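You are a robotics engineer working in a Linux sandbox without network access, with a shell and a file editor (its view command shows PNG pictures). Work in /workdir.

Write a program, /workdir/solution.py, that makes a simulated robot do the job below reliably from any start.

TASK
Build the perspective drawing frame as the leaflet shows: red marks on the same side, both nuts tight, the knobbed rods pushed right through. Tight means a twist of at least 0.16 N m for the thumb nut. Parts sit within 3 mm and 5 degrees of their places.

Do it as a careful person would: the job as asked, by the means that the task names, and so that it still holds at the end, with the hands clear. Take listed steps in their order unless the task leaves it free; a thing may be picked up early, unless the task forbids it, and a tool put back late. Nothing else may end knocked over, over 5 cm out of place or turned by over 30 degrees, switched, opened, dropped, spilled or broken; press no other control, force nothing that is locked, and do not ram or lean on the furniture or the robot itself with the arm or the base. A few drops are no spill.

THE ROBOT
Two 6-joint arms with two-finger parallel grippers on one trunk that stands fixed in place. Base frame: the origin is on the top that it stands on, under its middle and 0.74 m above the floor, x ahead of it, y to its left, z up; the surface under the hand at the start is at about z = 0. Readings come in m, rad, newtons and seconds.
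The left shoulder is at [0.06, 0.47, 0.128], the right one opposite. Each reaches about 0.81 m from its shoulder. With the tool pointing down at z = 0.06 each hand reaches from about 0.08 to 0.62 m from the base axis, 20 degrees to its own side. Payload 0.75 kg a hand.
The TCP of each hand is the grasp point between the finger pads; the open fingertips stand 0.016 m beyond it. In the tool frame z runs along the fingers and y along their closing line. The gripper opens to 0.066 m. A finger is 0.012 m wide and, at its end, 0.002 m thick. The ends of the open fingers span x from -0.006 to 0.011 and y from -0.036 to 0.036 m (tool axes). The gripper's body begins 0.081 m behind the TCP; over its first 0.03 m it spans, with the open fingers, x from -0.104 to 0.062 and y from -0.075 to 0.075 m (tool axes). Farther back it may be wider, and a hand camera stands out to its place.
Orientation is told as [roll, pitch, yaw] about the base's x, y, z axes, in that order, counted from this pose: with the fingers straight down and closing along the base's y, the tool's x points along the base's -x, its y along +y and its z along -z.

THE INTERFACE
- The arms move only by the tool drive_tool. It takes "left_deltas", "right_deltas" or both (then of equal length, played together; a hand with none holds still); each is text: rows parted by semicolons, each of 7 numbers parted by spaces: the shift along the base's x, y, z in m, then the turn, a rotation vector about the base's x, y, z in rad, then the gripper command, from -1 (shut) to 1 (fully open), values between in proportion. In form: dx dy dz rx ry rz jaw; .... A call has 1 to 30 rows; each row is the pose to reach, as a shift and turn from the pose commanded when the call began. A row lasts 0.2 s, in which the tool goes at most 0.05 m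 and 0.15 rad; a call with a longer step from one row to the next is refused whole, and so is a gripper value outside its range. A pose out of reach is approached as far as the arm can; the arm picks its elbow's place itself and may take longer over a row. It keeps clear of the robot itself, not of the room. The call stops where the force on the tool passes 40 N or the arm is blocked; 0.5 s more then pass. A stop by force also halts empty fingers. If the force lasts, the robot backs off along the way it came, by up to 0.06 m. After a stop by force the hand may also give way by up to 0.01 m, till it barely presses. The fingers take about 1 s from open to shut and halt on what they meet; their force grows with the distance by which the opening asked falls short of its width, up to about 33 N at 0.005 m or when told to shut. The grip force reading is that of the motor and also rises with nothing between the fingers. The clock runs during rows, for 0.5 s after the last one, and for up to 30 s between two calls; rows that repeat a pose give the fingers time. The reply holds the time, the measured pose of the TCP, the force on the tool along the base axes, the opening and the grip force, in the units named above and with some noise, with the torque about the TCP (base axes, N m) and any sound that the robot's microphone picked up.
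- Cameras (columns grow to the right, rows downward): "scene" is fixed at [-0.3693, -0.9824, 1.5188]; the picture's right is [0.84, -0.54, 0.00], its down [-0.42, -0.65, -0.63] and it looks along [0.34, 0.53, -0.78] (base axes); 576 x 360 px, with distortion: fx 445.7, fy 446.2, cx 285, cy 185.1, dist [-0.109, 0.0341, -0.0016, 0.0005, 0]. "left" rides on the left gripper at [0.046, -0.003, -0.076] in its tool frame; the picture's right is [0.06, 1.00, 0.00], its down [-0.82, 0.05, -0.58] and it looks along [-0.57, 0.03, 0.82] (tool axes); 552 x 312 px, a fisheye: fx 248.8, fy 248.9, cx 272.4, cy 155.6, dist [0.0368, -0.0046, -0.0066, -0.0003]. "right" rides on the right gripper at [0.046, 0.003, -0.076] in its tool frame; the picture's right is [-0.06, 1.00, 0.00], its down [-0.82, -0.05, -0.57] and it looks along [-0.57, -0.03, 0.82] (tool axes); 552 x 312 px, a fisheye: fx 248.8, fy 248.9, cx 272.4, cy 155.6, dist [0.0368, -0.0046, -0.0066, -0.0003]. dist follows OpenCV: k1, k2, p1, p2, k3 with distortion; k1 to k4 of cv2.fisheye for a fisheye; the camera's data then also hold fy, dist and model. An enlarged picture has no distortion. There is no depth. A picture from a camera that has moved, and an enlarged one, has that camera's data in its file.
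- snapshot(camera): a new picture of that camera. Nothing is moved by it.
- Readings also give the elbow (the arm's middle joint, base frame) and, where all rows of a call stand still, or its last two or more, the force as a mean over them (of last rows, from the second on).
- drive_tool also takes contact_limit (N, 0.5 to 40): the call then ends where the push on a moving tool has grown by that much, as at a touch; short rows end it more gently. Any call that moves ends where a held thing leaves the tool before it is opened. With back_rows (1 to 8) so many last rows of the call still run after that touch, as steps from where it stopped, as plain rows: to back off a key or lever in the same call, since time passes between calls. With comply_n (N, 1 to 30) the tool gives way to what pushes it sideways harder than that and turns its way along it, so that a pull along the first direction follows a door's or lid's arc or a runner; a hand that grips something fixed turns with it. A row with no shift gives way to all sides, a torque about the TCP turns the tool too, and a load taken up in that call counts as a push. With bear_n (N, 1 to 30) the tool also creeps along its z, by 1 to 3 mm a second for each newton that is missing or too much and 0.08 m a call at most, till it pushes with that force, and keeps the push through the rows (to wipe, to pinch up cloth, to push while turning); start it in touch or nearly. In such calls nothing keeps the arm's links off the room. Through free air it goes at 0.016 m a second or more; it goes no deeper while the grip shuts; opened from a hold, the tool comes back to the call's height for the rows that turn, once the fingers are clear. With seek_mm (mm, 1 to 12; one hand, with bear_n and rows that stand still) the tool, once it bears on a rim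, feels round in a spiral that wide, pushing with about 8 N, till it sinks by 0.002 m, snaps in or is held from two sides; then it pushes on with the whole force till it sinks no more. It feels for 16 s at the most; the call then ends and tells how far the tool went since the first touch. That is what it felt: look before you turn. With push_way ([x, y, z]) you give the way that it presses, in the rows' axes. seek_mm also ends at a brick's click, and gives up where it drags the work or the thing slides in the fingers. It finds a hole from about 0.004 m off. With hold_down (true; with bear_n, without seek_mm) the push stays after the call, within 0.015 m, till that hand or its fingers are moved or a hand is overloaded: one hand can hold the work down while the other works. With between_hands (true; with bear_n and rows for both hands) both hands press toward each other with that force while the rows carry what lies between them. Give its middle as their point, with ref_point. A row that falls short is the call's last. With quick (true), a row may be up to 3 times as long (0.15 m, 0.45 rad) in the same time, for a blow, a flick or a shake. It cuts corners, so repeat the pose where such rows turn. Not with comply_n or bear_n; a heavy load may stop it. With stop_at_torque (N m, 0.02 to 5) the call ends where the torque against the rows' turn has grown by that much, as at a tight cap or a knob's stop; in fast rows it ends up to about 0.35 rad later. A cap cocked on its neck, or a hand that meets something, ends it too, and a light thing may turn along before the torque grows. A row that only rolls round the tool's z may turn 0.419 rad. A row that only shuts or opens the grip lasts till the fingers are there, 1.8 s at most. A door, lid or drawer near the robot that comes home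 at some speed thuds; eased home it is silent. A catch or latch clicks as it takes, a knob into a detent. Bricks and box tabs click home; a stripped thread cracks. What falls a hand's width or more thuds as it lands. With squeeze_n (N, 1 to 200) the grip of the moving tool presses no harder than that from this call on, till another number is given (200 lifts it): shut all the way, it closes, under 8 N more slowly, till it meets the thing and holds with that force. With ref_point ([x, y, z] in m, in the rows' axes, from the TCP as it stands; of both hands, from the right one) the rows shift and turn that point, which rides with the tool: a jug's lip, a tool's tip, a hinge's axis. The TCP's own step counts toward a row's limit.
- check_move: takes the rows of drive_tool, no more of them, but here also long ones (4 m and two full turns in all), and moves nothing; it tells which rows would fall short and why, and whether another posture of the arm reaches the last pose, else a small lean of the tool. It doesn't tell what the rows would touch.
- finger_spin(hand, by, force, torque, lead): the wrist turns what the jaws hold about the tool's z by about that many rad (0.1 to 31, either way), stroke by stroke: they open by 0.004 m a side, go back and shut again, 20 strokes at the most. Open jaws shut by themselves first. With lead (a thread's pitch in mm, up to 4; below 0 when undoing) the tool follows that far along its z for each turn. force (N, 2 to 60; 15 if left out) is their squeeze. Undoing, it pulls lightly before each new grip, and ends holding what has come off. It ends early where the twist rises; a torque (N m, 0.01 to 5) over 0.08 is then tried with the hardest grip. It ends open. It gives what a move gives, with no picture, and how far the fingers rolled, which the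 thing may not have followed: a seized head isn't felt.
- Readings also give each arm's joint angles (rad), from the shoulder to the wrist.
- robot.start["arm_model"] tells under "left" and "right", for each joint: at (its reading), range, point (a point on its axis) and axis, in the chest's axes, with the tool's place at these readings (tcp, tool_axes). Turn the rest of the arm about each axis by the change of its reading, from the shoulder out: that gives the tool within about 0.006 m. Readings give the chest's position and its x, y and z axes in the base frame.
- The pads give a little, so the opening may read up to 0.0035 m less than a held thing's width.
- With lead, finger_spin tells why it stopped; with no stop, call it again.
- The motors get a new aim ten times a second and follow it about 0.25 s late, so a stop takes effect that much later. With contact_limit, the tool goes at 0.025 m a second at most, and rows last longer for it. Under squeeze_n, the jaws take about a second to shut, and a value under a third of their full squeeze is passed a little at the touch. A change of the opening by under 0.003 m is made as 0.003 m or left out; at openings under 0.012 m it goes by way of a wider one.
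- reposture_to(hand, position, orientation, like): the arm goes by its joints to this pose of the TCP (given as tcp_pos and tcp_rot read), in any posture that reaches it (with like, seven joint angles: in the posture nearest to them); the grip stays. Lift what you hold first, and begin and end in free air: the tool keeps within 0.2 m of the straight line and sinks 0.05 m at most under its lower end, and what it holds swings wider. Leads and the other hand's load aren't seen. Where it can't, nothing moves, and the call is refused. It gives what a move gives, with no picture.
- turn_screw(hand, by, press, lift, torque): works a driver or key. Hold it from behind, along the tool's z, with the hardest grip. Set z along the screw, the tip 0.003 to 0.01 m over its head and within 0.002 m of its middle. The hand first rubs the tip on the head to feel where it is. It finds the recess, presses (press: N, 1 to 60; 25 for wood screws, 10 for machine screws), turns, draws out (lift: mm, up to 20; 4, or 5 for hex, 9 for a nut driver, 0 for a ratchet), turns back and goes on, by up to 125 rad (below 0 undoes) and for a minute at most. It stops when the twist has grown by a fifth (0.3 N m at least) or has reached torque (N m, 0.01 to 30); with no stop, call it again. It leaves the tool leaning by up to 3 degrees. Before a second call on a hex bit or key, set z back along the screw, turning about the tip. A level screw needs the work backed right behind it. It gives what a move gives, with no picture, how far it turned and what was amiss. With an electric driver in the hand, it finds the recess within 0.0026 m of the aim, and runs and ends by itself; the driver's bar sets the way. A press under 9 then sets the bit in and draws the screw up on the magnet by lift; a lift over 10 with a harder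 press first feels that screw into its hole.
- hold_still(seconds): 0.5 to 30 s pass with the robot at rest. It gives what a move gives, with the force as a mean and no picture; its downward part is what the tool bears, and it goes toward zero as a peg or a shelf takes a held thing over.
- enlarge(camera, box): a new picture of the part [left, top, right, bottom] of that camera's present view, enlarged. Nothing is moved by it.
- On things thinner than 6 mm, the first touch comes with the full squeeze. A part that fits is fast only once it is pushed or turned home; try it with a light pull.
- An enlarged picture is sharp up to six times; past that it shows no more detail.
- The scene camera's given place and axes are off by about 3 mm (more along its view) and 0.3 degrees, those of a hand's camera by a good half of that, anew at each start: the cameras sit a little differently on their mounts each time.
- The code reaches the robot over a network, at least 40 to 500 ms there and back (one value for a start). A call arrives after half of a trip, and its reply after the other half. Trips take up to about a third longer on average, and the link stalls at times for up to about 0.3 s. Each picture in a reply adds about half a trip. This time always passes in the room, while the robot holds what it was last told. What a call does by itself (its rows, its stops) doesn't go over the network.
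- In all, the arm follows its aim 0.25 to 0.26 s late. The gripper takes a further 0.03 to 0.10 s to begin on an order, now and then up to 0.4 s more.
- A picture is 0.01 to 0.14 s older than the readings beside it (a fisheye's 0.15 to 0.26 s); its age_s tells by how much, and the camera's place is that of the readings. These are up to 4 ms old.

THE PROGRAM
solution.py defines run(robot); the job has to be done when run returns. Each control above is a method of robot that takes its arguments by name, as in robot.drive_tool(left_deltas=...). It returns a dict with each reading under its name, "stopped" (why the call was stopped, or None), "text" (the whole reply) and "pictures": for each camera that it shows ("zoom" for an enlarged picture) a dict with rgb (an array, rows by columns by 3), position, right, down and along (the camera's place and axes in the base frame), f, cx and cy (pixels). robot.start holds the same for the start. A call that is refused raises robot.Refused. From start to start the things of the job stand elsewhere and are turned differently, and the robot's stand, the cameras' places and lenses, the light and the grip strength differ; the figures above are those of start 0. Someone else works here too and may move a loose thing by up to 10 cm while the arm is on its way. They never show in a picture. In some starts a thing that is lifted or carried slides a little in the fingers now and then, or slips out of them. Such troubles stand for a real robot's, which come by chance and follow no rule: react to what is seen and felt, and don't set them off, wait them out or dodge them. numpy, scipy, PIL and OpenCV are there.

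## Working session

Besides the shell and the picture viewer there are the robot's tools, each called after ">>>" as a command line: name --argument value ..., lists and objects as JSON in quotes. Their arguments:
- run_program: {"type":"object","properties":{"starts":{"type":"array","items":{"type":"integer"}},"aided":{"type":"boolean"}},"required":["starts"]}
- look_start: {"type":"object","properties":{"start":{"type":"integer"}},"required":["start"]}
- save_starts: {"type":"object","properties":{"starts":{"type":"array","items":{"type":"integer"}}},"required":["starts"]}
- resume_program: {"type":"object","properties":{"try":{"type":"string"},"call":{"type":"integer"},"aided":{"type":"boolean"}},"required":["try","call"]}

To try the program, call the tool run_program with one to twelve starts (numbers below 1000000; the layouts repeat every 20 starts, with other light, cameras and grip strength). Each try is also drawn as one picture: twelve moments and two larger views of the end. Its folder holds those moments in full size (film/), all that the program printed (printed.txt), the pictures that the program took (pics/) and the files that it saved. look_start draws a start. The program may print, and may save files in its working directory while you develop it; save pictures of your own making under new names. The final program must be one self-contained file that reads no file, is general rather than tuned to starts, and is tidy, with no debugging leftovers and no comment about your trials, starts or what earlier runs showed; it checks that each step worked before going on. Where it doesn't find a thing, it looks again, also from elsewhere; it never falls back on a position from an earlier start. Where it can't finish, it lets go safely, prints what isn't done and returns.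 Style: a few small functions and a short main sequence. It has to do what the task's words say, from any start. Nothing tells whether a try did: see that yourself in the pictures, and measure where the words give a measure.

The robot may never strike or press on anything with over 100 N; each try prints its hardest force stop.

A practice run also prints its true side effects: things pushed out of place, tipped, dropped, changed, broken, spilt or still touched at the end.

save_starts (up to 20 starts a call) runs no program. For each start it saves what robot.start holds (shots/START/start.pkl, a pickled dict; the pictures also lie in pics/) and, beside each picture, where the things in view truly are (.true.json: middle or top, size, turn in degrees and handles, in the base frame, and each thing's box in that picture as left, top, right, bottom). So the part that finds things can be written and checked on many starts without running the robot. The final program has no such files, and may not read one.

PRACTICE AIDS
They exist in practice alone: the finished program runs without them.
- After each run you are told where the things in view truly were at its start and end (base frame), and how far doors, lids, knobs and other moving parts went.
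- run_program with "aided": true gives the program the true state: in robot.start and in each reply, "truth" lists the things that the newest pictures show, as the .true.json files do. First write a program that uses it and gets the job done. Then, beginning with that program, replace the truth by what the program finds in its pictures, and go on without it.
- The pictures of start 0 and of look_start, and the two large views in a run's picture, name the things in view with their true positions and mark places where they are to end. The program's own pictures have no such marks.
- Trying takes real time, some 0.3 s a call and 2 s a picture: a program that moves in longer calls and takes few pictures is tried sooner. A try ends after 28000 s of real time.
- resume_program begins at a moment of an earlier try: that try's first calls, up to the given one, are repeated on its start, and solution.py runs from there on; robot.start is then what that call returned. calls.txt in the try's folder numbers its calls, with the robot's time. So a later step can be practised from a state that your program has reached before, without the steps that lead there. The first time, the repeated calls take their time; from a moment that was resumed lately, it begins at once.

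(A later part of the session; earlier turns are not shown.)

```bash
cd /workdir && cat src/f_arm.py src/g_room.py
```

```text
# ---------------------------------------------------------------- one arm

OPEN = 0.066
DEAD_BAND = np.array([4.0, 11.0, 5.0, 2.0, 1.5, 4.0]) * 1e-3
STIFFNESS = np.array([82.0, 205.0, 236.0, 54.0, 68.0, 23.0])


class Trouble(Exception):
    """A step did not work out."""


class Hand(Body):
    """The true pose of a hand, from its joint readings and from what these are off by."""

    jitter = spread(0.15, 0.03)

    def __init__(self, side):
        super().__init__(side + " hand")
        self.side, self.error, self.q = side, np.zeros(10), np.zeros(6)

    def error_basis(self, q):
        """Joint errors for each unknown: six offsets, and sag in step with the hand's weight."""
        T, points, axes = arm_frames(self.side, q)
        load = (np.cross(apply(T, -0.1 * Z) - points, -Z) * axes).sum(1) / (1, 0.4, 0.3, 0.1, 0.1, 1)
        return np.hstack([np.eye(6), np.diag(load)[:, 1:5]])

    def read(self, q):
        self.q, self.true_q = q, q + self.error_basis(q) @ self.error
        self.T = arm_frames(self.side, self.true_q)[0]

    def reading_for(self, true_q):
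        return true_q - self.error_basis(true_q) @ self.error

    def rates(self):
        R = self.T[:3, :3]
        return block_diag(R.T, R.T) @ jacobian(self.side, self.true_q) @ self.error_basis(self.q)

    def correct(self, change):
        self.error = self.error + change
        self.read(self.q)


class Arm:
    """Drives one arm, allowing for the friction and softness of its joints."""

    def __init__(self, robot, side, belief):
        self.robot, self.side, self.belief = robot, side, belief
        self.hand, self.aim = Hand(side), read_pose(robot.start, side)
        self.mount = inv(self.aim) @ camera_pose(robot.start["pictures"][side])
        self.camera = Body("camera", T=self.mount, parent=self.hand)
        belief.reset(self.hand, np.diag(np.array([1.5, 1.5, 1.5, 2, 2, 2, 0.8, 0.8, 0.8, 0.8]) * DEG) ** 2)
        belief.reset(self.camera, spread(2, 0.2))
        self.sag, self.sag_doubt, self.band = np.zeros(6), np.full(6, 10.0), DEAD_BAND
        self.jaw, self.held = OPEN, None
        self.hand.read(read_joints(robot.start, side))
        self.update(robot.start)

    def update(self, reply):
        self.reply, self.opening = reply, reply[self.side + "_opening"]
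        self.force = np.array(reply[self.side + "_force"], float)
        q = read_joints(reply, self.side)
        travel = norm(q - self.hand.q)
        self.belief.loosen(self.hand, np.diag([1] * 6 + [0] * 4) * (0.12 * DEG) ** 2 * (travel + 0.01))
        self.sag_doubt = self.sag_doubt + 0.05 + 4 * travel
        self.hand.read(q)
        self.hand.shape = hand_shape(round(self.opening / MM * 2) / 2)

    def joints_for(self, T):
        q = joint_angles(self.side, T)
        if not within_limits(q, 0.02):
            raise Trouble(f"a pose is out of the {self.side} arm's reach")
        return q

    def send(self, poses, **options):
        """Play commanded poses, in as many calls as they need. Returns why it stopped, if it did."""
        rows, last = [], self.aim
        for T in poses:
            d = gap(last, T)
            count = int(max(norm(d[:3]) / 0.045, norm(d[3:]) / 0.14)) + 1
            rows += [moved(last, d * (k + 1) / count) for k in range(count)]
            last = T
        for first in range(0, len(rows), 30):
            batch = rows[first:first + 30]
            text = "; ".join(" ".join(f"{v:.5f}" for v in (*gap(self.aim, T), self.jaw / OPEN * 2 - 1)) for T in batch)
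            self.update(self.robot.drive_tool(**{self.side + "_deltas": text}, **options))
            self.aim = batch[-1]
            if self.reply["stopped"]:
                self.resume()
                return self.reply["stopped"]
        return None

    def resume(self):
        """Take up the commanded pose anew, after the robot has chosen it by itself."""
        self.aim, self.sag_doubt = arm_frames(self.side, self.hand.q - self.sag)[0], self.sag_doubt + 10

    def follow(self, joints, push=None, **options):
        """Go through true joint angles, leading each joint by its dead band and by its share of a push."""
        start = self.hand.q
        lead = np.clip(joint_angles(self.side, self.aim) + self.sag - start, -self.band, self.band)
        last, way, poses = start.copy(), np.zeros(6), []
        loads = np.broadcast_to(0.0 if push is None else push, (len(joints), 6))
        for q, wrench in zip(map(self.hand.reading_for, joints), loads):
            turning = np.abs(q - last) > 1e-3
            way[turning], last[turning] = np.sign(q - last)[turning], q[turning]
            load = jacobian(self.side, q).T @ wrench / STIFFNESS
            poses.append(arm_frames(self.side, q + np.where(way, way * self.band, 0.5 * lead) + load - self.sag)[0])
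        stopped = self.send(poses + poses[-1:], **options)
        if push is None and not stopped:
            turned = (np.abs(self.hand.q - start) > 3e-3) * np.abs(way)
            miss, gain = np.clip(self.hand.q - q, -0.025, 0.025), turned * self.sag_doubt / (self.sag_doubt + 1)
            self.sag, self.sag_doubt = self.sag + gain * miss, self.sag_doubt * (1 - gain)
            self.band = np.clip(self.band - 0.12 * turned * (1 - gain) * miss * way, 0.4 * DEAD_BAND, 2.5 * DEAD_BAND)
        return stopped

    def line(self, T, step):
        d = gap(self.hand.T, T)
        count = int(max(norm(d[:3]) / step, norm(d[3:]) / (4 * step))) + 1
        shares = [(k + 1) / count for k in range(count - 1)] + [1 - 0.3 / count, 1.0]
        return [self.joints_for(moved(self.hand.T, d * s)) for s in shares]

    def move(self, T, step=0.02, **options):
        return self.follow(self.line(T, step), **options)

    def glide(self, T, step=0.008, **options):
        """A slow straight move that has to go through."""
        stopped = self.move(T, step, **options)
        if stopped:
            raise Trouble(f"the {self.side} arm was stopped: {stopped}")

    def settle(self, T, tip=(0, 0, 0), tries=4):
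        """Move to a pose, and again till the tip (in the hand's axes) is close to its place."""
        for _ in range(tries):
            self.glide(T)
            if norm(apply(T, tip) - apply(self.hand.T, tip)) < 0.9 * MM:
                break

    def rise(self, height):
        """Go up to this height, drawing in toward the shoulder as far as the reach asks."""
        up = shift(Z * max(height - self.hand.T[2, 3], 0)) @ self.hand.T
        inward = (shoulder(self.side) - up[:3, 3]) * (1, 1, 0)
        poses = [shift(inward * share) @ up for share in np.arange(0, 0.5, 0.05)]
        self.move(next((T for T in poses if within_limits(joint_angles(self.side, T), 0.1)), self.hand.T))

    def relax(self):
        """Stop pressing on whatever the hand touches."""
        self.follow([self.hand.true_q], np.zeros(6))

    def grip(self, width, **options):
        self.jaw = float(np.clip(width, 0, OPEN))
        self.send([self.aim], **options)

    def picture(self, point, half_angle):
        """An enlarged picture from the hand's camera toward a point."""
        ray = unit(apply(inv(self.camera.world), point))
        lens = self.robot.start["pictures"][self.side]
        height, width = lens["rgb"].shape[:2]
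        u, v = unit(ray[:2]) * angle(ray, Z) * lens["f"] + (lens["cx"], lens["cy"])
        half = half_angle * lens["f"]
        u, v = np.clip(u, half, width - half), np.clip(v, 4, height - 4)
        tall = min(half, v, height - v)
        box = [int(round(k)) for k in (u - half, v - tall, u + half, v + tall)]
        picture = self.robot.enlarge(camera=self.side, box=box)["pictures"]["zoom"]
        q = joint_angles(self.side, camera_pose(picture) @ inv(self.mount))
        if norm(q - self.hand.q) < 0.05:
            self.hand.read(q)
        return View(picture, self.camera)


# ---------------------------------------------------------------- keeping clear

ROOMY = 0.022
SWEEP = np.array([0.5, 0.5, 0.45, 0.25, 0.3, 0.15])
WANDER = np.array([0.25, 0.3, 0.35, 0.2, 0.3, 0.4])


def merged(bodies, frame=np.eye(4)):
    shape = Shape()
    for body in bodies:
        shape.add(body.shape, frame @ body.world)
    return shape


def sweep(a, b):
    """About how far the hand goes between two sets of joint angles."""
    return norm((b - a) * SWEEP)


def path_length(path):
    return sum(map(sweep, path, path[1:]))


class Room:
    """What an arm has to keep clear of."""

    def __init__(self, side, bodies):
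        self.side, self.shape = side, merged(bodies)

    def clearance(self, tool, q):
        T, joints, _ = arm_frames(self.side, q)
        forearm = self.shape.distance(np.linspace(joints[2], joints[3], 8), ROOMY + 0.04) - 0.04
        return self.shape.apart(tool, T, min(forearm, (tool.skin @ T[2, :3]).min() + T[2, 3]))

    def waypoints(self, start, goal, rng):
        """Joint angles worth passing: above and behind both ends, then ever farther from the straight way."""
        for height, end in itertools.product((0.03, 0.06, 0.1, 0.15), (start, goal)):
            T = arm_frames(self.side, end)[0]
            yield from joint_angles(self.side, np.array([shift(Z * height) @ T, T @ shift(-Z * height)]))
        for count in range(1000):
            yield start + (goal - start) * rng.uniform(-0.1, 1.1) + rng.normal(size=6) * WANDER * rng.uniform(0.2, 1 + count / 400)

    def route(self, tool, start, goal, ramp):
        """Joint angles to pass on the way. The hand keeps farther off things, by ramp, the farther it is from both ends."""
        ends = [(q, self.clearance(tool, q) - 0.002) for q in (start, goal)]

        def free(q):
            return self.clearance(tool, q) >= min([ROOMY - 0.002] + [c + ramp * max(sweep(q, end) - 0.02, 0) for end, c in ends])

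        def open_leg(a, b):
            return all(free(q) for q in rng.permutation(np.linspace(a, b, int(sweep(a, b) / 0.008) + 3)[1:-1]))

        def link(paths, q):
            nearest = sorted((path + [q] for path in paths), key=path_length)
            return next((path for path in nearest[:3] + nearest[3::len(nearest) // 4 + 1] if open_leg(*path[-2:])), None)

        rng, trees, found = np.random.default_rng(0), ([[start]], [[goal]]), []
        if open_leg(start, goal):
            return [start, goal]
        for q in self.waypoints(start, goal, rng):
            if within_limits(q, 0.08) and free(q):
                links = [link(paths, q) for paths in trees]
                for paths, path in zip(trees, links):
                    paths += [path] if path else []
                found += [links[0] + links[1][-2::-1]] if all(links) else []
            if len(found) >= 6:
                break
        return min(found, key=lambda path: path_length(path) + 0.05 * len(path), default=None)
```

```bash
cd /workdir && cat src/h_world.py src/i_carry.py
```

```text
# ---------------------------------------------------------------- finding things and getting about

SURVEY = ((0.12, 0.25, 70, 0), (0.20, 0.10, 30, 0), (0.38, 0.20, 10, 10), (0.42, 0.40, 0, 5), (0.22, 0.45, 0, -5))
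SECOND_SURVEY = ((0.15, 0.33, 110, 0), (0.27, 0.14, 70, 10), (0.40, 0.28, -30, 12), (0.36, 0.50, 50, 0), (0.30, 0.33, -40, 0))
PARK, HIGH = (0.20, 0.42, 0, 0), 0.29
FACING_THE_ROBOT = (-120 * DEG, -60 * DEG)
ON_TOP = spread((6, 6, 0), (0, 0, 4))
SLACK = {"upright": spread((0.5, 0.5, 0.3), (0.3, 0.3, 1)), "rod": spread((0.5, 0.5, 0.3), (2.5, 2.5, 0)),
         "peep sight": spread((0.7, 0.7, 0.3), (2, 2, 2)), "knobbed rod": spread((0.4, 0.7, 3), (0.3, 0.1, 0))}


def overhead(side, x, y, yaw, tilt):
    """A hand pose above all things on the table, mirrored for the right arm."""
    return pose(rot(Z * SIDE[side] * yaw * DEG) @ rot(-Y * tilt * DEG) @ DOWN, (x, -SIDE[side] * y, HIGH))


def in_axes(T, cov):
    """A pose covariance given about some frame, in the axes of a body that stands at T in that frame."""
    R = T[:3, :3].T
    carry = np.block([[R, R @ np.cross(np.eye(3), T[:3, 3]).T], [np.zeros((3, 3)), R]])
    return carry @ cov @ carry.T


class Thing(Body):
    """A thing on the table."""

    def __init__(self, name, T=None, parent=None):
        self.kind = KINDS[name]
        super().__init__(name, self.kind.shape, T, parent)
        self.built = False

    @property
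    def middle(self):
        return apply(self.world, self.shape.skin.mean(0))


class World:
    """The arms, and what is known of the things before them."""

    def __init__(self, robot):
        self.robot, self.belief, self.things = robot, Belief(), []
        self.arms = [Arm(robot, side, self.belief) for side in SIDE]
        self.trunk = Body("robot", robot_shape())

    def named(self, name):
        return [thing for thing in self.things if thing.name == name]

    def other(self, arm):
        return self.arms[arm is self.arms[0]]

    def obstacles(self, without=None):
        return [self.trunk] + [thing for thing in self.things if without not in thing.chain()]

    def travel(self, arm, T):
        """Take the hand to a pose along a free way."""
        tool = merged([arm.hand] + [arm.held] * bool(arm.held), inv(arm.hand.T))
        tool.add(hand_shape(round(arm.jaw / MM)), np.eye(4))
        room, ends = Room(arm.side, self.obstacles(arm.held) + [self.other(arm).hand]), (arm.hand.true_q, arm.joints_for(T))
        path = room.route(tool, *ends, 0.15) or room.route(tool, *ends, 0.02)
        if not path:
            raise Trouble(f"the {arm.side} arm finds no free way")
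        rows = []
        for a, b in zip(path, path[1:]):
            count = int(max(sweep(a, b) / 0.03, np.abs(b - a).max() / 0.13)) + 1
            rows += [a + (b - a) * share for share in np.r_[np.arange(1, count), count - 0.3, count] / count]
        stopped = arm.follow(rows)
        if stopped:
            raise Trouble(f"the {arm.side} arm was stopped on its way: {stopped}")

    def park(self, arm):
        T = overhead(arm.side, *PARK)
        if norm(gap(arm.hand.T, T)[:3]) > 0.03:
            self.travel(arm, T)

    def fit(self, view, body, least=0.6):
        view.recall()
        return self.belief.fit(view, body, self.things + [view.camera.parent], least)

    def look(self, arm, point, half_angle, bodies):
        """Correct the bodies' poses from a new picture; tells for each whether it was found."""
        view = arm.picture(point, half_angle)
        return [self.fit(view, body).share >= 0.6 for body in bodies]

    def confirm(self, arm, thing, point, half_angle):
        """Correct the poses of a thing and of what it stands in; it has to be found."""
        chain = thing.chain()[::-1]
        self.belief.loosen(chain[0], in_axes(pose(chain[0].T[:3, :3]), spread((1, 1, 0), (0, 0, 0.4))))
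        if not self.look(arm, point, half_angle, chain)[-1]:
            raise Trouble(f"the {thing.name} is not where it was")

    def now(self):
        """Set the models of the hands back to the present, after work on older pictures."""
        for arm in self.arms:
            arm.update(arm.reply)

    def survey(self, stations):
        views = []
        for arm in self.arms:
            self.park(self.other(arm))
            for station in stations:
                self.travel(arm, overhead(arm.side, *station))
                views.append(arm.picture(apply(arm.hand.T, 0.3 * Z), 0.6))
                self.fit(views[-1], arm.hand, 0.7)
                if station is stations[1]:
                    views.append(arm.picture((0.55, 0, 0.1), 0.7))
        return views

    def search(self, thing, views, rests):
        """Place the thing where the pictures show it best, if they show it."""
        model = Body(thing.name, Shape().add(thing.shape, np.eye(4)))
        for name, T in STOCK.get(thing.name, []) * (thing not in self.things):
            model.shape.add(KINDS[name].shape, T)
        known, seen = [t for t in self.things if thing not in t.chain()], []
        for view, rest in itertools.product(views, rests):
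            view.recall()
            yaws = (0, 2 * math.pi / (len(thing.kind.twins) if rest[2, 2] > 0.9 else 1))
            yaws = FACING_THE_ROBOT if thing.name == "leaflet" else yaws
            seen += [(score, view, T) for score, T in sightings(view, model.shape, rest, known + [view.camera.parent], yaws)]
        seen.sort(key=lambda s: -s[0])
        fits = []
        for _, view, model.T in [s for k, s in enumerate(seen) if k < 6 or all(s[1] is not b[1] for b in seen[:k])][:16]:
            view.recall()
            doubt = in_axes(pose(model.T[:3, :3]), ON_TOP)
            fit = Fit(view, model, [model], doubt + spread(1, 0.5), known + [view.camera.parent]).search()
            fits.append((fit.seen * (fit.share - 0.62), view, model.T))
        self.now()
        if not fits or max(f[0] for f in fits) < 3:
            return False
        _, best, T = max(fits, key=lambda f: f[0])
        rest = max(rests, key=lambda rest: rest[2, :3] @ T[2, :3] - abs(rest[2, 3] - T[2, 3]))
        thing.T, thing.parent = flat(*T[:2, 3], yaw_of(T @ inv(rest))) @ rest, None
        self.belief.reset(thing, in_axes(pose(thing.T[:3, :3]), ON_TOP))
        self.things += [thing] * (thing not in self.things)
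        for view in sorted(views, key=lambda view: view is not best):
            self.fit(view, thing, 0.7)
        self.now()
        return True

    def find_all(self):
        """Look over the table till every thing of the job is found."""
        missing, views = ["board", "stand", "rest", "rail", "leaflet", "nut", "nut", "post"], []
        for arm in self.arms:
            arm.rise(HIGH)
        for stations in (SURVEY, SECOND_SURVEY):
            views += self.survey(stations)
            for name in list(missing):
                thing = Thing(name)
                if self.search(thing, views, thing.kind.rests):
                    missing.remove(name)
                    for part in [Thing(kind, T, thing) for kind, T in STOCK.get(name, [])]:
                        self.belief.reset(part, SLACK[part.name])
                        self.things.append(part)
            if not missing:
                return
        raise Trouble("not found: " + ", ".join(missing))


# ---------------------------------------------------------------- choosing how to carry a part

BACK, LIFT, HOVER = 0.055, 0.04, 0.03
GAPE = 0.018
FINGERTIP = np.array([(-1.1, 0, 16.1), (8.9, 0, 16.1)]) * MM
Carry = collections.namedtuple("Carry", "cost arm hold goal")


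def strain(side, T):
    """A cost for hand poses that grows as joints near their limits."""
    margin = leeway(joint_angles(side, T))
    return np.where(margin.min(-1) > 0.07, (np.maximum(1 - margin / 0.45, 0) ** 2).sum(-1), np.inf)


def station_poses(T, out):
    """Where the hand passes as it comes to grip at T, or lets go there, and as it carries the part along out."""
    drawn = [T + np.pad(out[..., None] * share, [(0, 0)] * (out.ndim - 1) + [(0, 1), (3, 0)]) for share in (0.5, 1)]
    return [T, T @ shift(-Z * BACK / 2), T @ shift(-Z * BACK)] + drawn


def open_hand(hold):
    return hand_shape(round(min(hold.width + GAPE, OPEN) / MM))


def station_cost(room, hold, T, out):
    """A cost that grows as the hand comes closer to things; endless where it would touch them."""
    least = ROOMY
    for P in station_poses(T, out):
        least = min(least, room.clearance(open_hand(hold), joint_angles(room.side, P)))
        if least < 0.002:
            return np.inf
    return 4 * max(1 - least / 0.012, 0) ** 2


def off_the_top(hold, part, T):
    """The hold, raised where need be to keep the fingertips off the top on which the part rests."""
    floor = 0 if part.parent else apply(T, part.shape.skin)[:, 2].min()
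    lack = floor + 0.0025 - apply(T @ hold.pose, FINGERTIP)[:, 2].min()
    return Hold(inv(T) @ shift(Z * lack) @ T @ hold.pose, hold.width, hold.cost + lack / 0.008) if 0 < lack < 0.009 else hold


def plan_carry(world, part, start, goals, depth=0, arms=None, ways=None, planned=()):
    """The best arm, hold and goal for taking the part from start (None: it is held) to one of the goal poses."""
    ways, goals = ways or part.kind.holds, np.array(goals)
    ways = ways if start is None else [off_the_top(hold, part, start) for hold in ways]
    grips, outs = np.array([hold.pose for hold in ways]), goals[:, :3, 2] * (depth + HOVER) if depth else np.tile(Z * LIFT, (len(goals), 1))
    best = Carry(np.inf, None, None, None)
    for arm in arms or world.arms:
        room = Room(arm.side, [*world.obstacles(part), *planned])
        costs = np.array([hold.cost for hold in ways]) + sum(strain(arm.side, P) for P in station_poses(goals[:, None] @ grips, outs[:, None])) / 2
        if start is not None:
            costs = costs + sum(strain(arm.side, P) for P in station_poses(start @ grips, Z * LIFT)) / 3

        @functools.cache
        def taking(k):
            fits = part.shape.apart(open_hand(ways[k]), ways[k].pose, ROOMY) > 0.003
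            return 0 if start is None else station_cost(room, ways[k], start @ grips[k], Z * LIFT) if fits else np.inf

        for g, k in zip(*np.unravel_index(np.argsort(costs, None), costs.shape)):
            if costs[g, k] >= best.cost - 0.1:
                break
            if costs[g, k] + taking(k) < best.cost:
                cost = costs[g, k] + taking(k) + station_cost(room, ways[k], goals[g] @ grips[k], outs[g])
                best = Carry(cost, arm, ways[k], g) if cost < best.cost else best
    return best


def free_spots(world, part, near, keep_off=()):
    """Poses, nearest first, at which the part can be put down as it rests now: on the table or the board's slab."""
    board = world.named("board")[0]
    others = merged([world.trunk, *keep_off] + [t for t in world.things if part not in t.chain() and t is not board])
    rest = max(part.kind.rests, key=lambda rest: rest[2, :3] @ part.world[2, :3])
    rest = shift(-apply(rest, part.shape.skin.mean(0)) * (1, 1, 0)) @ rest
    grid = np.mgrid[0.07:0.5:0.02, -0.5:0.5:0.025].reshape(2, -1).T
    for x, y in sorted(grid, key=lambda p: norm(p - near[:2])):
        spots = []
        for yaw in np.arange(0, 2 * math.pi, math.pi / 4)[:1 if part.name == "nut" else 8]:
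            T = flat(x, y, yaw) @ rest
            skin = apply(inv(board.world) @ T, part.shape.skin) / MM
            on_slab = (np.abs(skin[:, :2] - (0, -30)) < (112, 62)).all() and np.linalg.norm(skin[:, :2] - (0, -75), axis=1).min() > 12
            T = shift(Z * 25 * MM * on_slab) @ T
            if others.apart(part.shape, T, 0.03) >= 0.03 and (on_slab or board.shape.apart(part.shape, inv(board.world) @ T, 0.03) >= 0.03):
                spots.append(T)
        if spots:
            yield spots


def plan_relay(world, part, goals, depth, ways):
    """A spot from which the part can be taken on to its goal, and how to carry it there."""
    best, found = (np.inf, None, None), 0
    for spots in itertools.islice(free_spots(world, part, np.array([0.2, 0.0])), 60):
        for spot in spots:
            onward = plan_carry(world, part, spot, goals, depth, ways=ways)
            if onward.cost < best[0]:
                twins = [spot @ twin for twin in part.kind.twins if (spot @ twin)[2, 2] * spot[2, 2] > 0.9] or [spot]
                there = plan_carry(world, part, part.world, twins)
                found += there.cost < np.inf
                if there.cost + onward.cost < best[0]:
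                    best = (there.cost + onward.cost, there, twins)
        if found >= 6:
            break
    return best
```

```bash
cd /workdir && cat src/j_board.py src/k_build.py src/m_main.py
```

```text
# ---------------------------------------------------------------- pulling the board within reach

WORK_POSE, WORK_LEEWAY = np.array([0.22, 0.025, -90 * DEG]), np.array([0.025, 0.035, 13 * DEG])
SILL_GRIPS = [(at(x * s, 70, z) @ turn(Z * math.pi * (s > 0)) @ turn(-Y * tilt * DEG) @ pose(DOWN), extra)
              for s in (-1, 1) for x, z, tilt, extra in ((102, 44, 0, 0), (111, 43, 30, 0.3))]
BOARD_FRICTION, FRICTION_RADIUS, STROKE_STEP, SILL_HOVER = 13.0, 0.125, 0.012, 0.07
FRAME = Shape().block((-110, 50, 37), (110, 86, 190))
Stroke = collections.namedtuple("Stroke", "side grip heading track")
MAP_CELL, MAP_CORNER = 0.003, np.array([-0.3, -0.75])


def slide(states, grip, heading):
    """Where the board (x, y, yaw) goes when it is pulled one step at this grip, at this heading in its own axes."""
    rate = (grip[0, 3] * np.sin(heading) - grip[1, 3] * np.cos(heading)) / FRICTION_RADIUS ** 2
    way = states[..., 2] + heading + rate * STROKE_STEP / 2
    return states + STROKE_STEP * np.stack([np.cos(way), np.sin(way), rate + 0 * way], -1)


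def distance_map(bodies, above):
    """Distances on the table to the parts of the bodies that stand higher than above."""
    free = np.ones((500, 400), np.uint8)
    for corners in merged(bodies).corners:
        if corners[:, 2].max() > above:
            cv2.fillConvexPoly(free, cv2.convexHull(np.round((corners[:, :2] - MAP_CORNER) / MAP_CELL).astype(np.int32)), 0)
    return cv2.distanceTransform(free, cv2.DIST_L2, 5) * MAP_CELL


def placed(states, points):
    c, s = np.cos(states[..., 2:]), np.sin(states[..., 2:])
    return states[..., :1] + c * points[:, 0] - s * points[:, 1], states[..., 1:2] + s * points[:, 0] + c * points[:, 1]


def map_clearance(distances, states, lo, hi):
    """How far a rectangle that rides with the board is from things."""
    corners = np.array([lo, (hi[0], lo[1]), hi, (lo[0], hi[1])])
    x, y = placed(states, np.vstack([np.linspace(a, b, 12, endpoint=False) for a, b in zip(corners, np.roll(corners, 1, 0))]))
    return distances[np.clip((y - MAP_CORNER[1]) / MAP_CELL, 0, 499).astype(int), np.clip((x - MAP_CORNER[0]) / MAP_CELL, 0, 399).astype(int)].min(-1)


def misfit(states, stock):
    """A cost for working with the board here: off the work pose, or with the frame close to parts still to be fetched."""
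    off = states - WORK_POSE
    off[..., 2] = wrap(off[..., 2])
    x, y = placed(states, np.array([(-0.091, 0.065)]))
    near = np.hypot(x - stock[:, 0], y - stock[:, 1]).min(-1)
    return ((off / WORK_LEEWAY) ** 2).sum(-1) + (np.maximum(0.115 - near, 0) / 0.012) ** 2


def board_poses(states):
    T = np.zeros((*states.shape[:-1], 4, 4)) + np.eye(4)
    T[..., 0, 0] = T[..., 1, 1] = np.cos(states[..., 2])
    T[..., 1, 0], T[..., 0, 1], T[..., :2, 3] = np.sin(states[..., 2]), -np.sin(states[..., 2]), states[..., :2]
    return T


def strokes_from(states, low, tall, room, stock):
    """Every stroke that starts at one of the states and hits nothing: (misfit at its end, index of the state, stroke)."""
    headings, found = np.arange(16) * math.pi / 8, []
    for grip, extra in SILL_GRIPS:
        track = np.array(list(itertools.accumulate(range(10), lambda now, _: slide(now, grip, headings), initial=np.repeat(states[:, None], 16, 1))))
        body = apply(grip, np.vstack(hand_shape(66).corners[:3]))[:, :2]
        free = (map_clearance(low, track, (-0.12, -0.1), (0.12, 0.1)) >= room) & (map_clearance(tall, track, body.min(0), body.max(0)) > 0.008)
        for side in SIDE:
            q = joint_angles(side, board_poses(track) @ grip)
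            good = np.logical_and.accumulate(free & within_limits(q, 0.15) & (np.abs(q - q[0]).max(-1) < 2))
            good &= within_limits(joint_angles(side, shift(Z * SILL_HOVER) @ board_poses(track) @ grip), 0.1)
            good &= good[0] & (np.arange(len(track)) > 1)[:, None, None]
            found += [(value + extra, b, Stroke(side, grip, headings[h], track[:n + 1, b, h]))
                      for value, (n, b, h) in zip(misfit(track[good], stock), np.argwhere(good))]
    return found


def plan_strokes(board, bodies):
    """The cost and the strokes of a good way to pull the board to the work pose, past the bodies."""
    low, tall = distance_map(bodies, 0), distance_map(bodies, 0.1)
    stock = np.array([body.world[:3, 3] for body in bodies if body.parent])
    first = np.array([*board.T[:2, 3], yaw_of(board.T)])
    room = min(0.016, map_clearance(low, first, (-0.12, -0.1), (0.12, 0.1)))
    best, beam, met = (misfit(first, stock) - 0.5, []), {0: (first, [])}, set()
    for count in range(1, 20):
        if best[0] < 0.5 * count or not beam:
            break
        before, beam = list(beam.values()), {}
        for value, b, stroke in sorted(strokes_from(np.array([state for state, _ in before]), low, tall, room, stock), key=lambda f: f[0]):
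            cell = tuple(np.round(stroke.track[-1] / (0.012, 0.012, 0.08)))
            if cell not in met and len(beam) < 250:
                met.add(cell)
                beam[cell] = (stroke.track[-1], before[b][1] + [stroke])
                best = min(best, (value + 0.5 * count, beam[cell][1]), key=lambda plan: plan[0])
    return best


def pull(world, board, stroke):
    """Grip the sill and make one stroke."""
    arm = world.arms[list(SIDE).index(stroke.side)]
    world.park(world.other(arm))
    arm.jaw = OPEN
    world.travel(arm, shift(Z * SILL_HOVER) @ board.T @ stroke.grip)
    for height in (0.03, 0.018):
        world.confirm(arm, board, (board.T @ stroke.grip)[:3, 3], 0.6)
        arm.settle(shift(Z * height) @ board.T @ stroke.grip, tries=4 if height < 0.02 else 1)
    arm.glide(board.T @ stroke.grip)
    if arm.hand.T[2, 3] < stroke.grip[2, 3] + 0.005:
        arm.grip(0)
        grip, state, joints, pushes = inv(board.T) @ arm.hand.T, np.array([*board.T[:2, 3], yaw_of(board.T)]), [], []
        for _ in stroke.track[1:]:
            state = slide(state, grip, stroke.heading)
            joints += [arm.joints_for(flat(*state) @ grip)] * 2
            pushes += [np.r_[rot(Z * (state[2] + stroke.heading)) @ X * BOARD_FRICTION + 3 * Z, 0, 0, 0]] * 2
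        arm.follow(joints, pushes)
        arm.relax()
        board.T = flat(*(arm.hand.T @ inv(grip))[:2, 3], yaw_of(arm.hand.T @ inv(grip)))
        world.belief.loosen(board, ON_TOP)
        arm.grip(OPEN)
    arm.glide(shift(Z * SILL_HOVER) @ arm.hand.T, 0.015)
    world.confirm(arm, board, board.T[:3, 3], 0.8)


def bring_board(world):
    """Pull the board to where both hands reach all of it, and set aside small parts that are in the way."""
    board = world.named("board")[0]
    loose = [thing for thing in world.things if thing.kind.holds and thing.parent is None]
    for _ in range(30):
        cost, strokes = plan_strokes(board, world.obstacles(board))
        if cost > 3:
            easy, free_strokes = plan_strokes(board, [body for body in world.obstacles(board) if body not in loose])
            swept = [Body("board", board.shape, flat(*state)) for stroke in free_strokes for state in stroke.track[::-2][::-1]]
            if easy < cost - 3 and any(set_aside(world, part, swept + [Body("frame", FRAME, parent=swept[-1])]) for part in loose):
                continue
        if not strokes:
            break
        pull(world, board, strokes[0])
    for part in loose:
        set_aside(world, part, [Body("frame", FRAME, parent=board)])


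# ---------------------------------------------------------------- handling the parts

Seat = collections.namedtuple("Seat", "parent pose stops")
IN_HAND = spread((1.5, 0.5, 1.5), (1, 2.5, 1))
SEATED = {"rod": spread(0.3, (1, 1, 0)), "knobbed rod": spread((0.3, 0.3, 1), (0.1, 0.1, 0))}


def fetch(world, part, carry):
    """Grip the part."""
    arm, hold = carry.arm, carry.hold
    world.park(world.other(arm))
    arm.jaw = min(hold.width + GAPE, OPEN)
    world.travel(arm, part.world @ hold.pose @ shift(-Z * BACK))
    world.confirm(arm, part, (part.world @ hold.pose)[:3, 3], 0.55)
    arm.glide(part.world @ hold.pose @ shift(-Z * 0.04))
    world.confirm(arm, part, (part.world @ hold.pose)[:3, 3], 0.35)
    arm.settle(part.world @ hold.pose @ shift(-Z * 0.025), tries=2)
    arm.settle(part.world @ hold.pose, tries=2)
    off = gap(np.eye(4), inv(arm.hand.T) @ part.world @ hold.pose)
    arm.grip(0)
    if not max(hold.width - 0.005, 0.0008) < arm.opening < hold.width + 0.003:
        arm.grip(hold.width + GAPE)
        arm.glide(arm.hand.T @ shift(-Z * BACK))
        raise Trouble(f"the fingers missed the {part.name}")
    part.T, part.parent, arm.held = twist(off * (1, 0, 1, 0, 1, 0)) @ inv(hold.pose), arm.hand, part
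    world.belief.reset(part, in_axes(part.T, IN_HAND))


def pick_up(world, part, carry):
    fetch(world, part, carry)
    carry.arm.glide(shift(Z * LIFT) @ carry.arm.hand.T)


def let_go(world, arm, parent, T, doubt):
    """Open the fingers on a part that now stands at T on the parent, and draw the hand back."""
    part = arm.held
    arm.relax()
    arm.grip(arm.opening + GAPE)
    part.T, part.parent, arm.held = T, parent, None
    world.belief.reset(part, doubt)
    arm.glide(arm.hand.T @ shift(-Z * BACK))


def put_down(world, arm, goal):
    """Stand the held part on a flat top."""
    part = arm.held
    world.travel(arm, shift(Z * LIFT) @ goal @ inv(part.T))
    world.look(arm, goal[:3, 3], 0.6, [part] + world.named("board"))
    arm.settle(shift(Z * 0.008) @ goal @ inv(part.T), tries=2)
    arm.glide(shift(-Z * 0.001) @ goal @ inv(part.T), 0.003, push=np.r_[-2 * Z, 0, 0, 0])
    spot = shift((part.world[:3, 3] - goal[:3, 3]) * (1, 1, 0)) @ goal
    let_go(world, arm, None, spot, in_axes(pose(spot[:3, :3]), spread((2, 2, 0), (0, 0, 2))))


def carry_to(world, part, carry, goals):
    """Take the part to one of the goal poses on a flat top."""
    pick_up(world, part, carry)
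    put_down(world, carry.arm, goals[carry.goal])


def set_aside(world, part, planned):
    """Move a loose part to where planned bodies neither touch it nor wall it in; tells whether it was moved."""
    def safe(T):
        return merged(planned).apart(part.shape, T, 0.02) > 0.016 and plan_carry(world, part, T, [T], planned=planned).cost < 5

    if safe(part.world):
        return False
    for spots in itertools.islice(free_spots(world, part, part.middle, planned), 80):
        spots = [spot @ twin for spot in spots if safe(spot) for twin in part.kind.twins[:1 if spot[2, 2] < 0.9 else None]]
        carry = spots and plan_carry(world, part, part.world, spots)
        if carry and carry.cost < 6:
            carry_to(world, part, carry, spots)
            return True
    return False


class Fitting:
    """A held part on its way into its seat, along its own z."""

    def __init__(self, world, arm, seat, twin):
        self.world, self.arm, self.part, self.seat, self.twin = world, arm, arm.held, seat, twin
        self.tip = Z * self.part.shape.skin[:, 2].min()

    @property
    def goal(self):
        return self.seat.parent.world @ self.seat.pose @ self.twin

    @property
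    def off(self):
        return gap(np.eye(4), inv(self.goal) @ self.part.world)

    def hand_at(self, short, aside=(0, 0)):
        return self.goal @ shift((*aside, short)) @ inv(self.part.T)

    def push(self, force):
        return np.r_[-force * self.goal[:3, 2], 0, 0, 0]

    def look(self, half_angle, loose=0.0):
        self.world.belief.loosen(self.part, in_axes(self.part.T, IN_HAND) * loose)
        mouth = apply(self.goal, self.tip + Z * self.seat.stops[0])
        point = self.arm.camera.world[:3, 3] + sum(unit(p - self.arm.camera.world[:3, 3]) for p in (mouth, self.arm.hand.T[:3, 3]))
        found = self.world.look(self.arm, point if half_angle > 0.4 else mouth, half_angle, self.seat.parent.chain()[::-1] + [self.part])
        return found[-1] and any(found[:-1])

    def aim(self):
        """Bring the part's tip just over the mouth of its seat."""
        depth = self.seat.stops[0]
        if not self.look(0.6, 1.0):
            raise Trouble(f"the {self.part.name} or its seat cannot be seen")
        self.arm.glide(self.hand_at(depth + 0.012))
        self.look(0.3)
        self.arm.settle(self.hand_at(depth + 0.003), apply(self.part.T, self.tip))

    def feel(self, force, radius):
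        """Circle with a light push, so that the tip finds its way in."""
        short, turns = self.off[2], np.linspace(0, 1, 24)
        ring = radius * np.minimum(2 * turns, 1)[:, None] * np.column_stack([np.cos(6 * math.pi * turns), np.sin(6 * math.pi * turns)])
        self.arm.follow([self.arm.joints_for(self.hand_at(short, aside)) for aside in [*ring, (0, 0)]], self.push(force))

    def advance(self, short):
        """Slide the part on till it is this far short of its seat; tells whether it got there."""
        for force, radius in ((3, 0.002), (4, 0.004), (0, 0)):
            self.arm.glide(self.hand_at(short), 0.005, push=self.push(2 if short else 5))
            if self.off[2] < short + 0.002:
                return True
            if force:
                self.feel(force, radius)
        return False

    def finish(self):
        """Slide the part the rest of the way and let go; tells whether it got home."""
        if not all(self.advance(short) for short in self.seat.stops[1:] if short < self.off[2] or short == 0):
            return False
        self.look(0.6, 1.0)
        if abs(self.off[2]) > 0.003:
            return False
        let_go(self.world, self.arm, self.seat.parent, self.seat.pose, SEATED.get(self.part.name, spread(0.4, 0.3)))
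        return True


def seat_poses(part, seat):
    return [seat.parent.world @ seat.pose @ twin for twin in part.kind.twins]


def fit_in(world, arm, seat):
    """Put the held part into its seat."""
    part = arm.held
    held = Hold(inv(part.T), arm.opening + 0.002, 0)
    carry = plan_carry(world, part, None, seat_poses(part, seat), seat.stops[0], [arm], [held])
    if carry.arm is None:
        raise Trouble(f"the {part.name} cannot be brought to its seat as it is held")
    fitting = Fitting(world, arm, seat, part.kind.twins[carry.goal])
    world.travel(arm, fitting.hand_at(seat.stops[0] + HOVER))
    for _ in range(3):
        fitting.aim()
        if screw_on(fitting) if part.name == "nut" else fitting.finish():
            return
        arm.glide(fitting.hand_at(seat.stops[0] + HOVER))
    raise Trouble(f"the {part.name} does not go into its seat")


def push_home(world, part, seat):
    """Take a new grip on a part that is on its way into its seat, and finish."""
    carry = plan_carry(world, part, part.world, seat_poses(part, seat)[:1], norm(part.T[:3, 3] - seat.pose[:3, 3]))
    if carry.arm is None:
        raise Trouble(f"the {part.name} cannot be gripped to push it home")
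    fetch(world, part, carry)
    if not Fitting(world, carry.arm, seat, np.eye(4)).finish():
        raise Trouble(f"the {part.name} does not go home")


def screw_on(fitting):
    arm, part, seat, world = fitting.arm, fitting.part, fitting.seat, fitting.world
    arm.glide(fitting.hand_at(seat.stops[1]), 0.003, push=fitting.push(3))
    for _ in range(3):
        arm.update(world.robot.finger_spin(hand=arm.side, by=31, force=15, torque=0.25, lead=1.0))
        note(arm.reply["stopped"], arm.reply["text"][:600].replace("\n", " | "), d6(fitting.off))
        if arm.reply["stopped"]:
            break
    arm.resume()
    let_go(world, arm, seat.parent, seat.pose, spread((0.4, 0.4, 3), (0.5, 0.5, 0)))
    world.look(arm, part.middle, 0.3, part.chain()[::-1])
    return True


def best_carry(world, parts, seat, ways):
    plans = [(plan_carry(world, part, part.world, seat_poses(part, seat), seat.stops[0], ways=ways), part) for part in parts]
    return min(plans, key=lambda plan: plan[0].cost)


def install(world, name, seat, halfway=None):
    """Build in one part of this name: in one go, with a new grip halfway in, or by way of a spot on the table."""
    parts = [part for part in world.named(name) if not part.built]
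    ways = [hold for hold in KINDS[name].holds if name != "nut" or hold.pose[2, 2] < -0.999]
    for _ in range(3):
        for target in [seat, halfway][:1 + bool(halfway)]:
            carry, part = best_carry(world, parts, target, ways)
            if carry.arm:
                pick_up(world, part, carry)
                fit_in(world, carry.arm, target)
                if target is halfway:
                    push_home(world, part, seat)
                part.built = True
                return part
        (_, carry, spots), part = min(((plan_relay(world, part, seat_poses(part, seat), seat.stops[0], ways), part) for part in parts), key=lambda c: c[0][0])
        if not carry:
            break
        carry_to(world, part, carry, spots)
    raise Trouble(f"no way is found to bring a {name} to its seat")


def stops(*millimetres):
    return np.array(millimetres) * MM


def build(world):
    board = world.named("board")[0]
    uprights = [install(world, "upright", Seat(board, at(x, 65, 37), stops(24, 15, 0))) for x in (91, -91)]
    for x in (40, 0, -40):
        install(world, "rod", Seat(board, at(x, 75, 13), stops(24, 14, 0)))
    install(world, "rail", Seat(board, at(0, 69, 157), stops(24, 16, 7, 0)))
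    for upright in uprights:
        install(world, "nut", Seat(upright, at(0, 0, 136), stops(8, 6)))
    for z in (77, 117):
        install(world, "knobbed rod", Seat(board, at(-110, 65, 0) @ lying(z), stops(212, 200, 35, 20, 0)),
                halfway=Seat(board, at(-8, 65, 0) @ lying(z), stops(110, 98, 0)))
    post = install(world, "post", Seat(board, at(0, -75, 25), stops(14, 7, 0)))
    install(world, "peep sight", Seat(post, at(0, 0, 31), stops(16, 9, 0)))


def run(robot):
    world = World(robot)
    try:
        world.find_all()
        bring_board(world)
        build(world)
    except Trouble as trouble:
        print("Not done:", trouble)
    for arm in world.arms:
        arm.grip(OPEN if arm.held else arm.jaw)
        arm.held = None
        arm.move(arm.hand.T @ shift(-Z * 0.03))
        world.park(arm)
```

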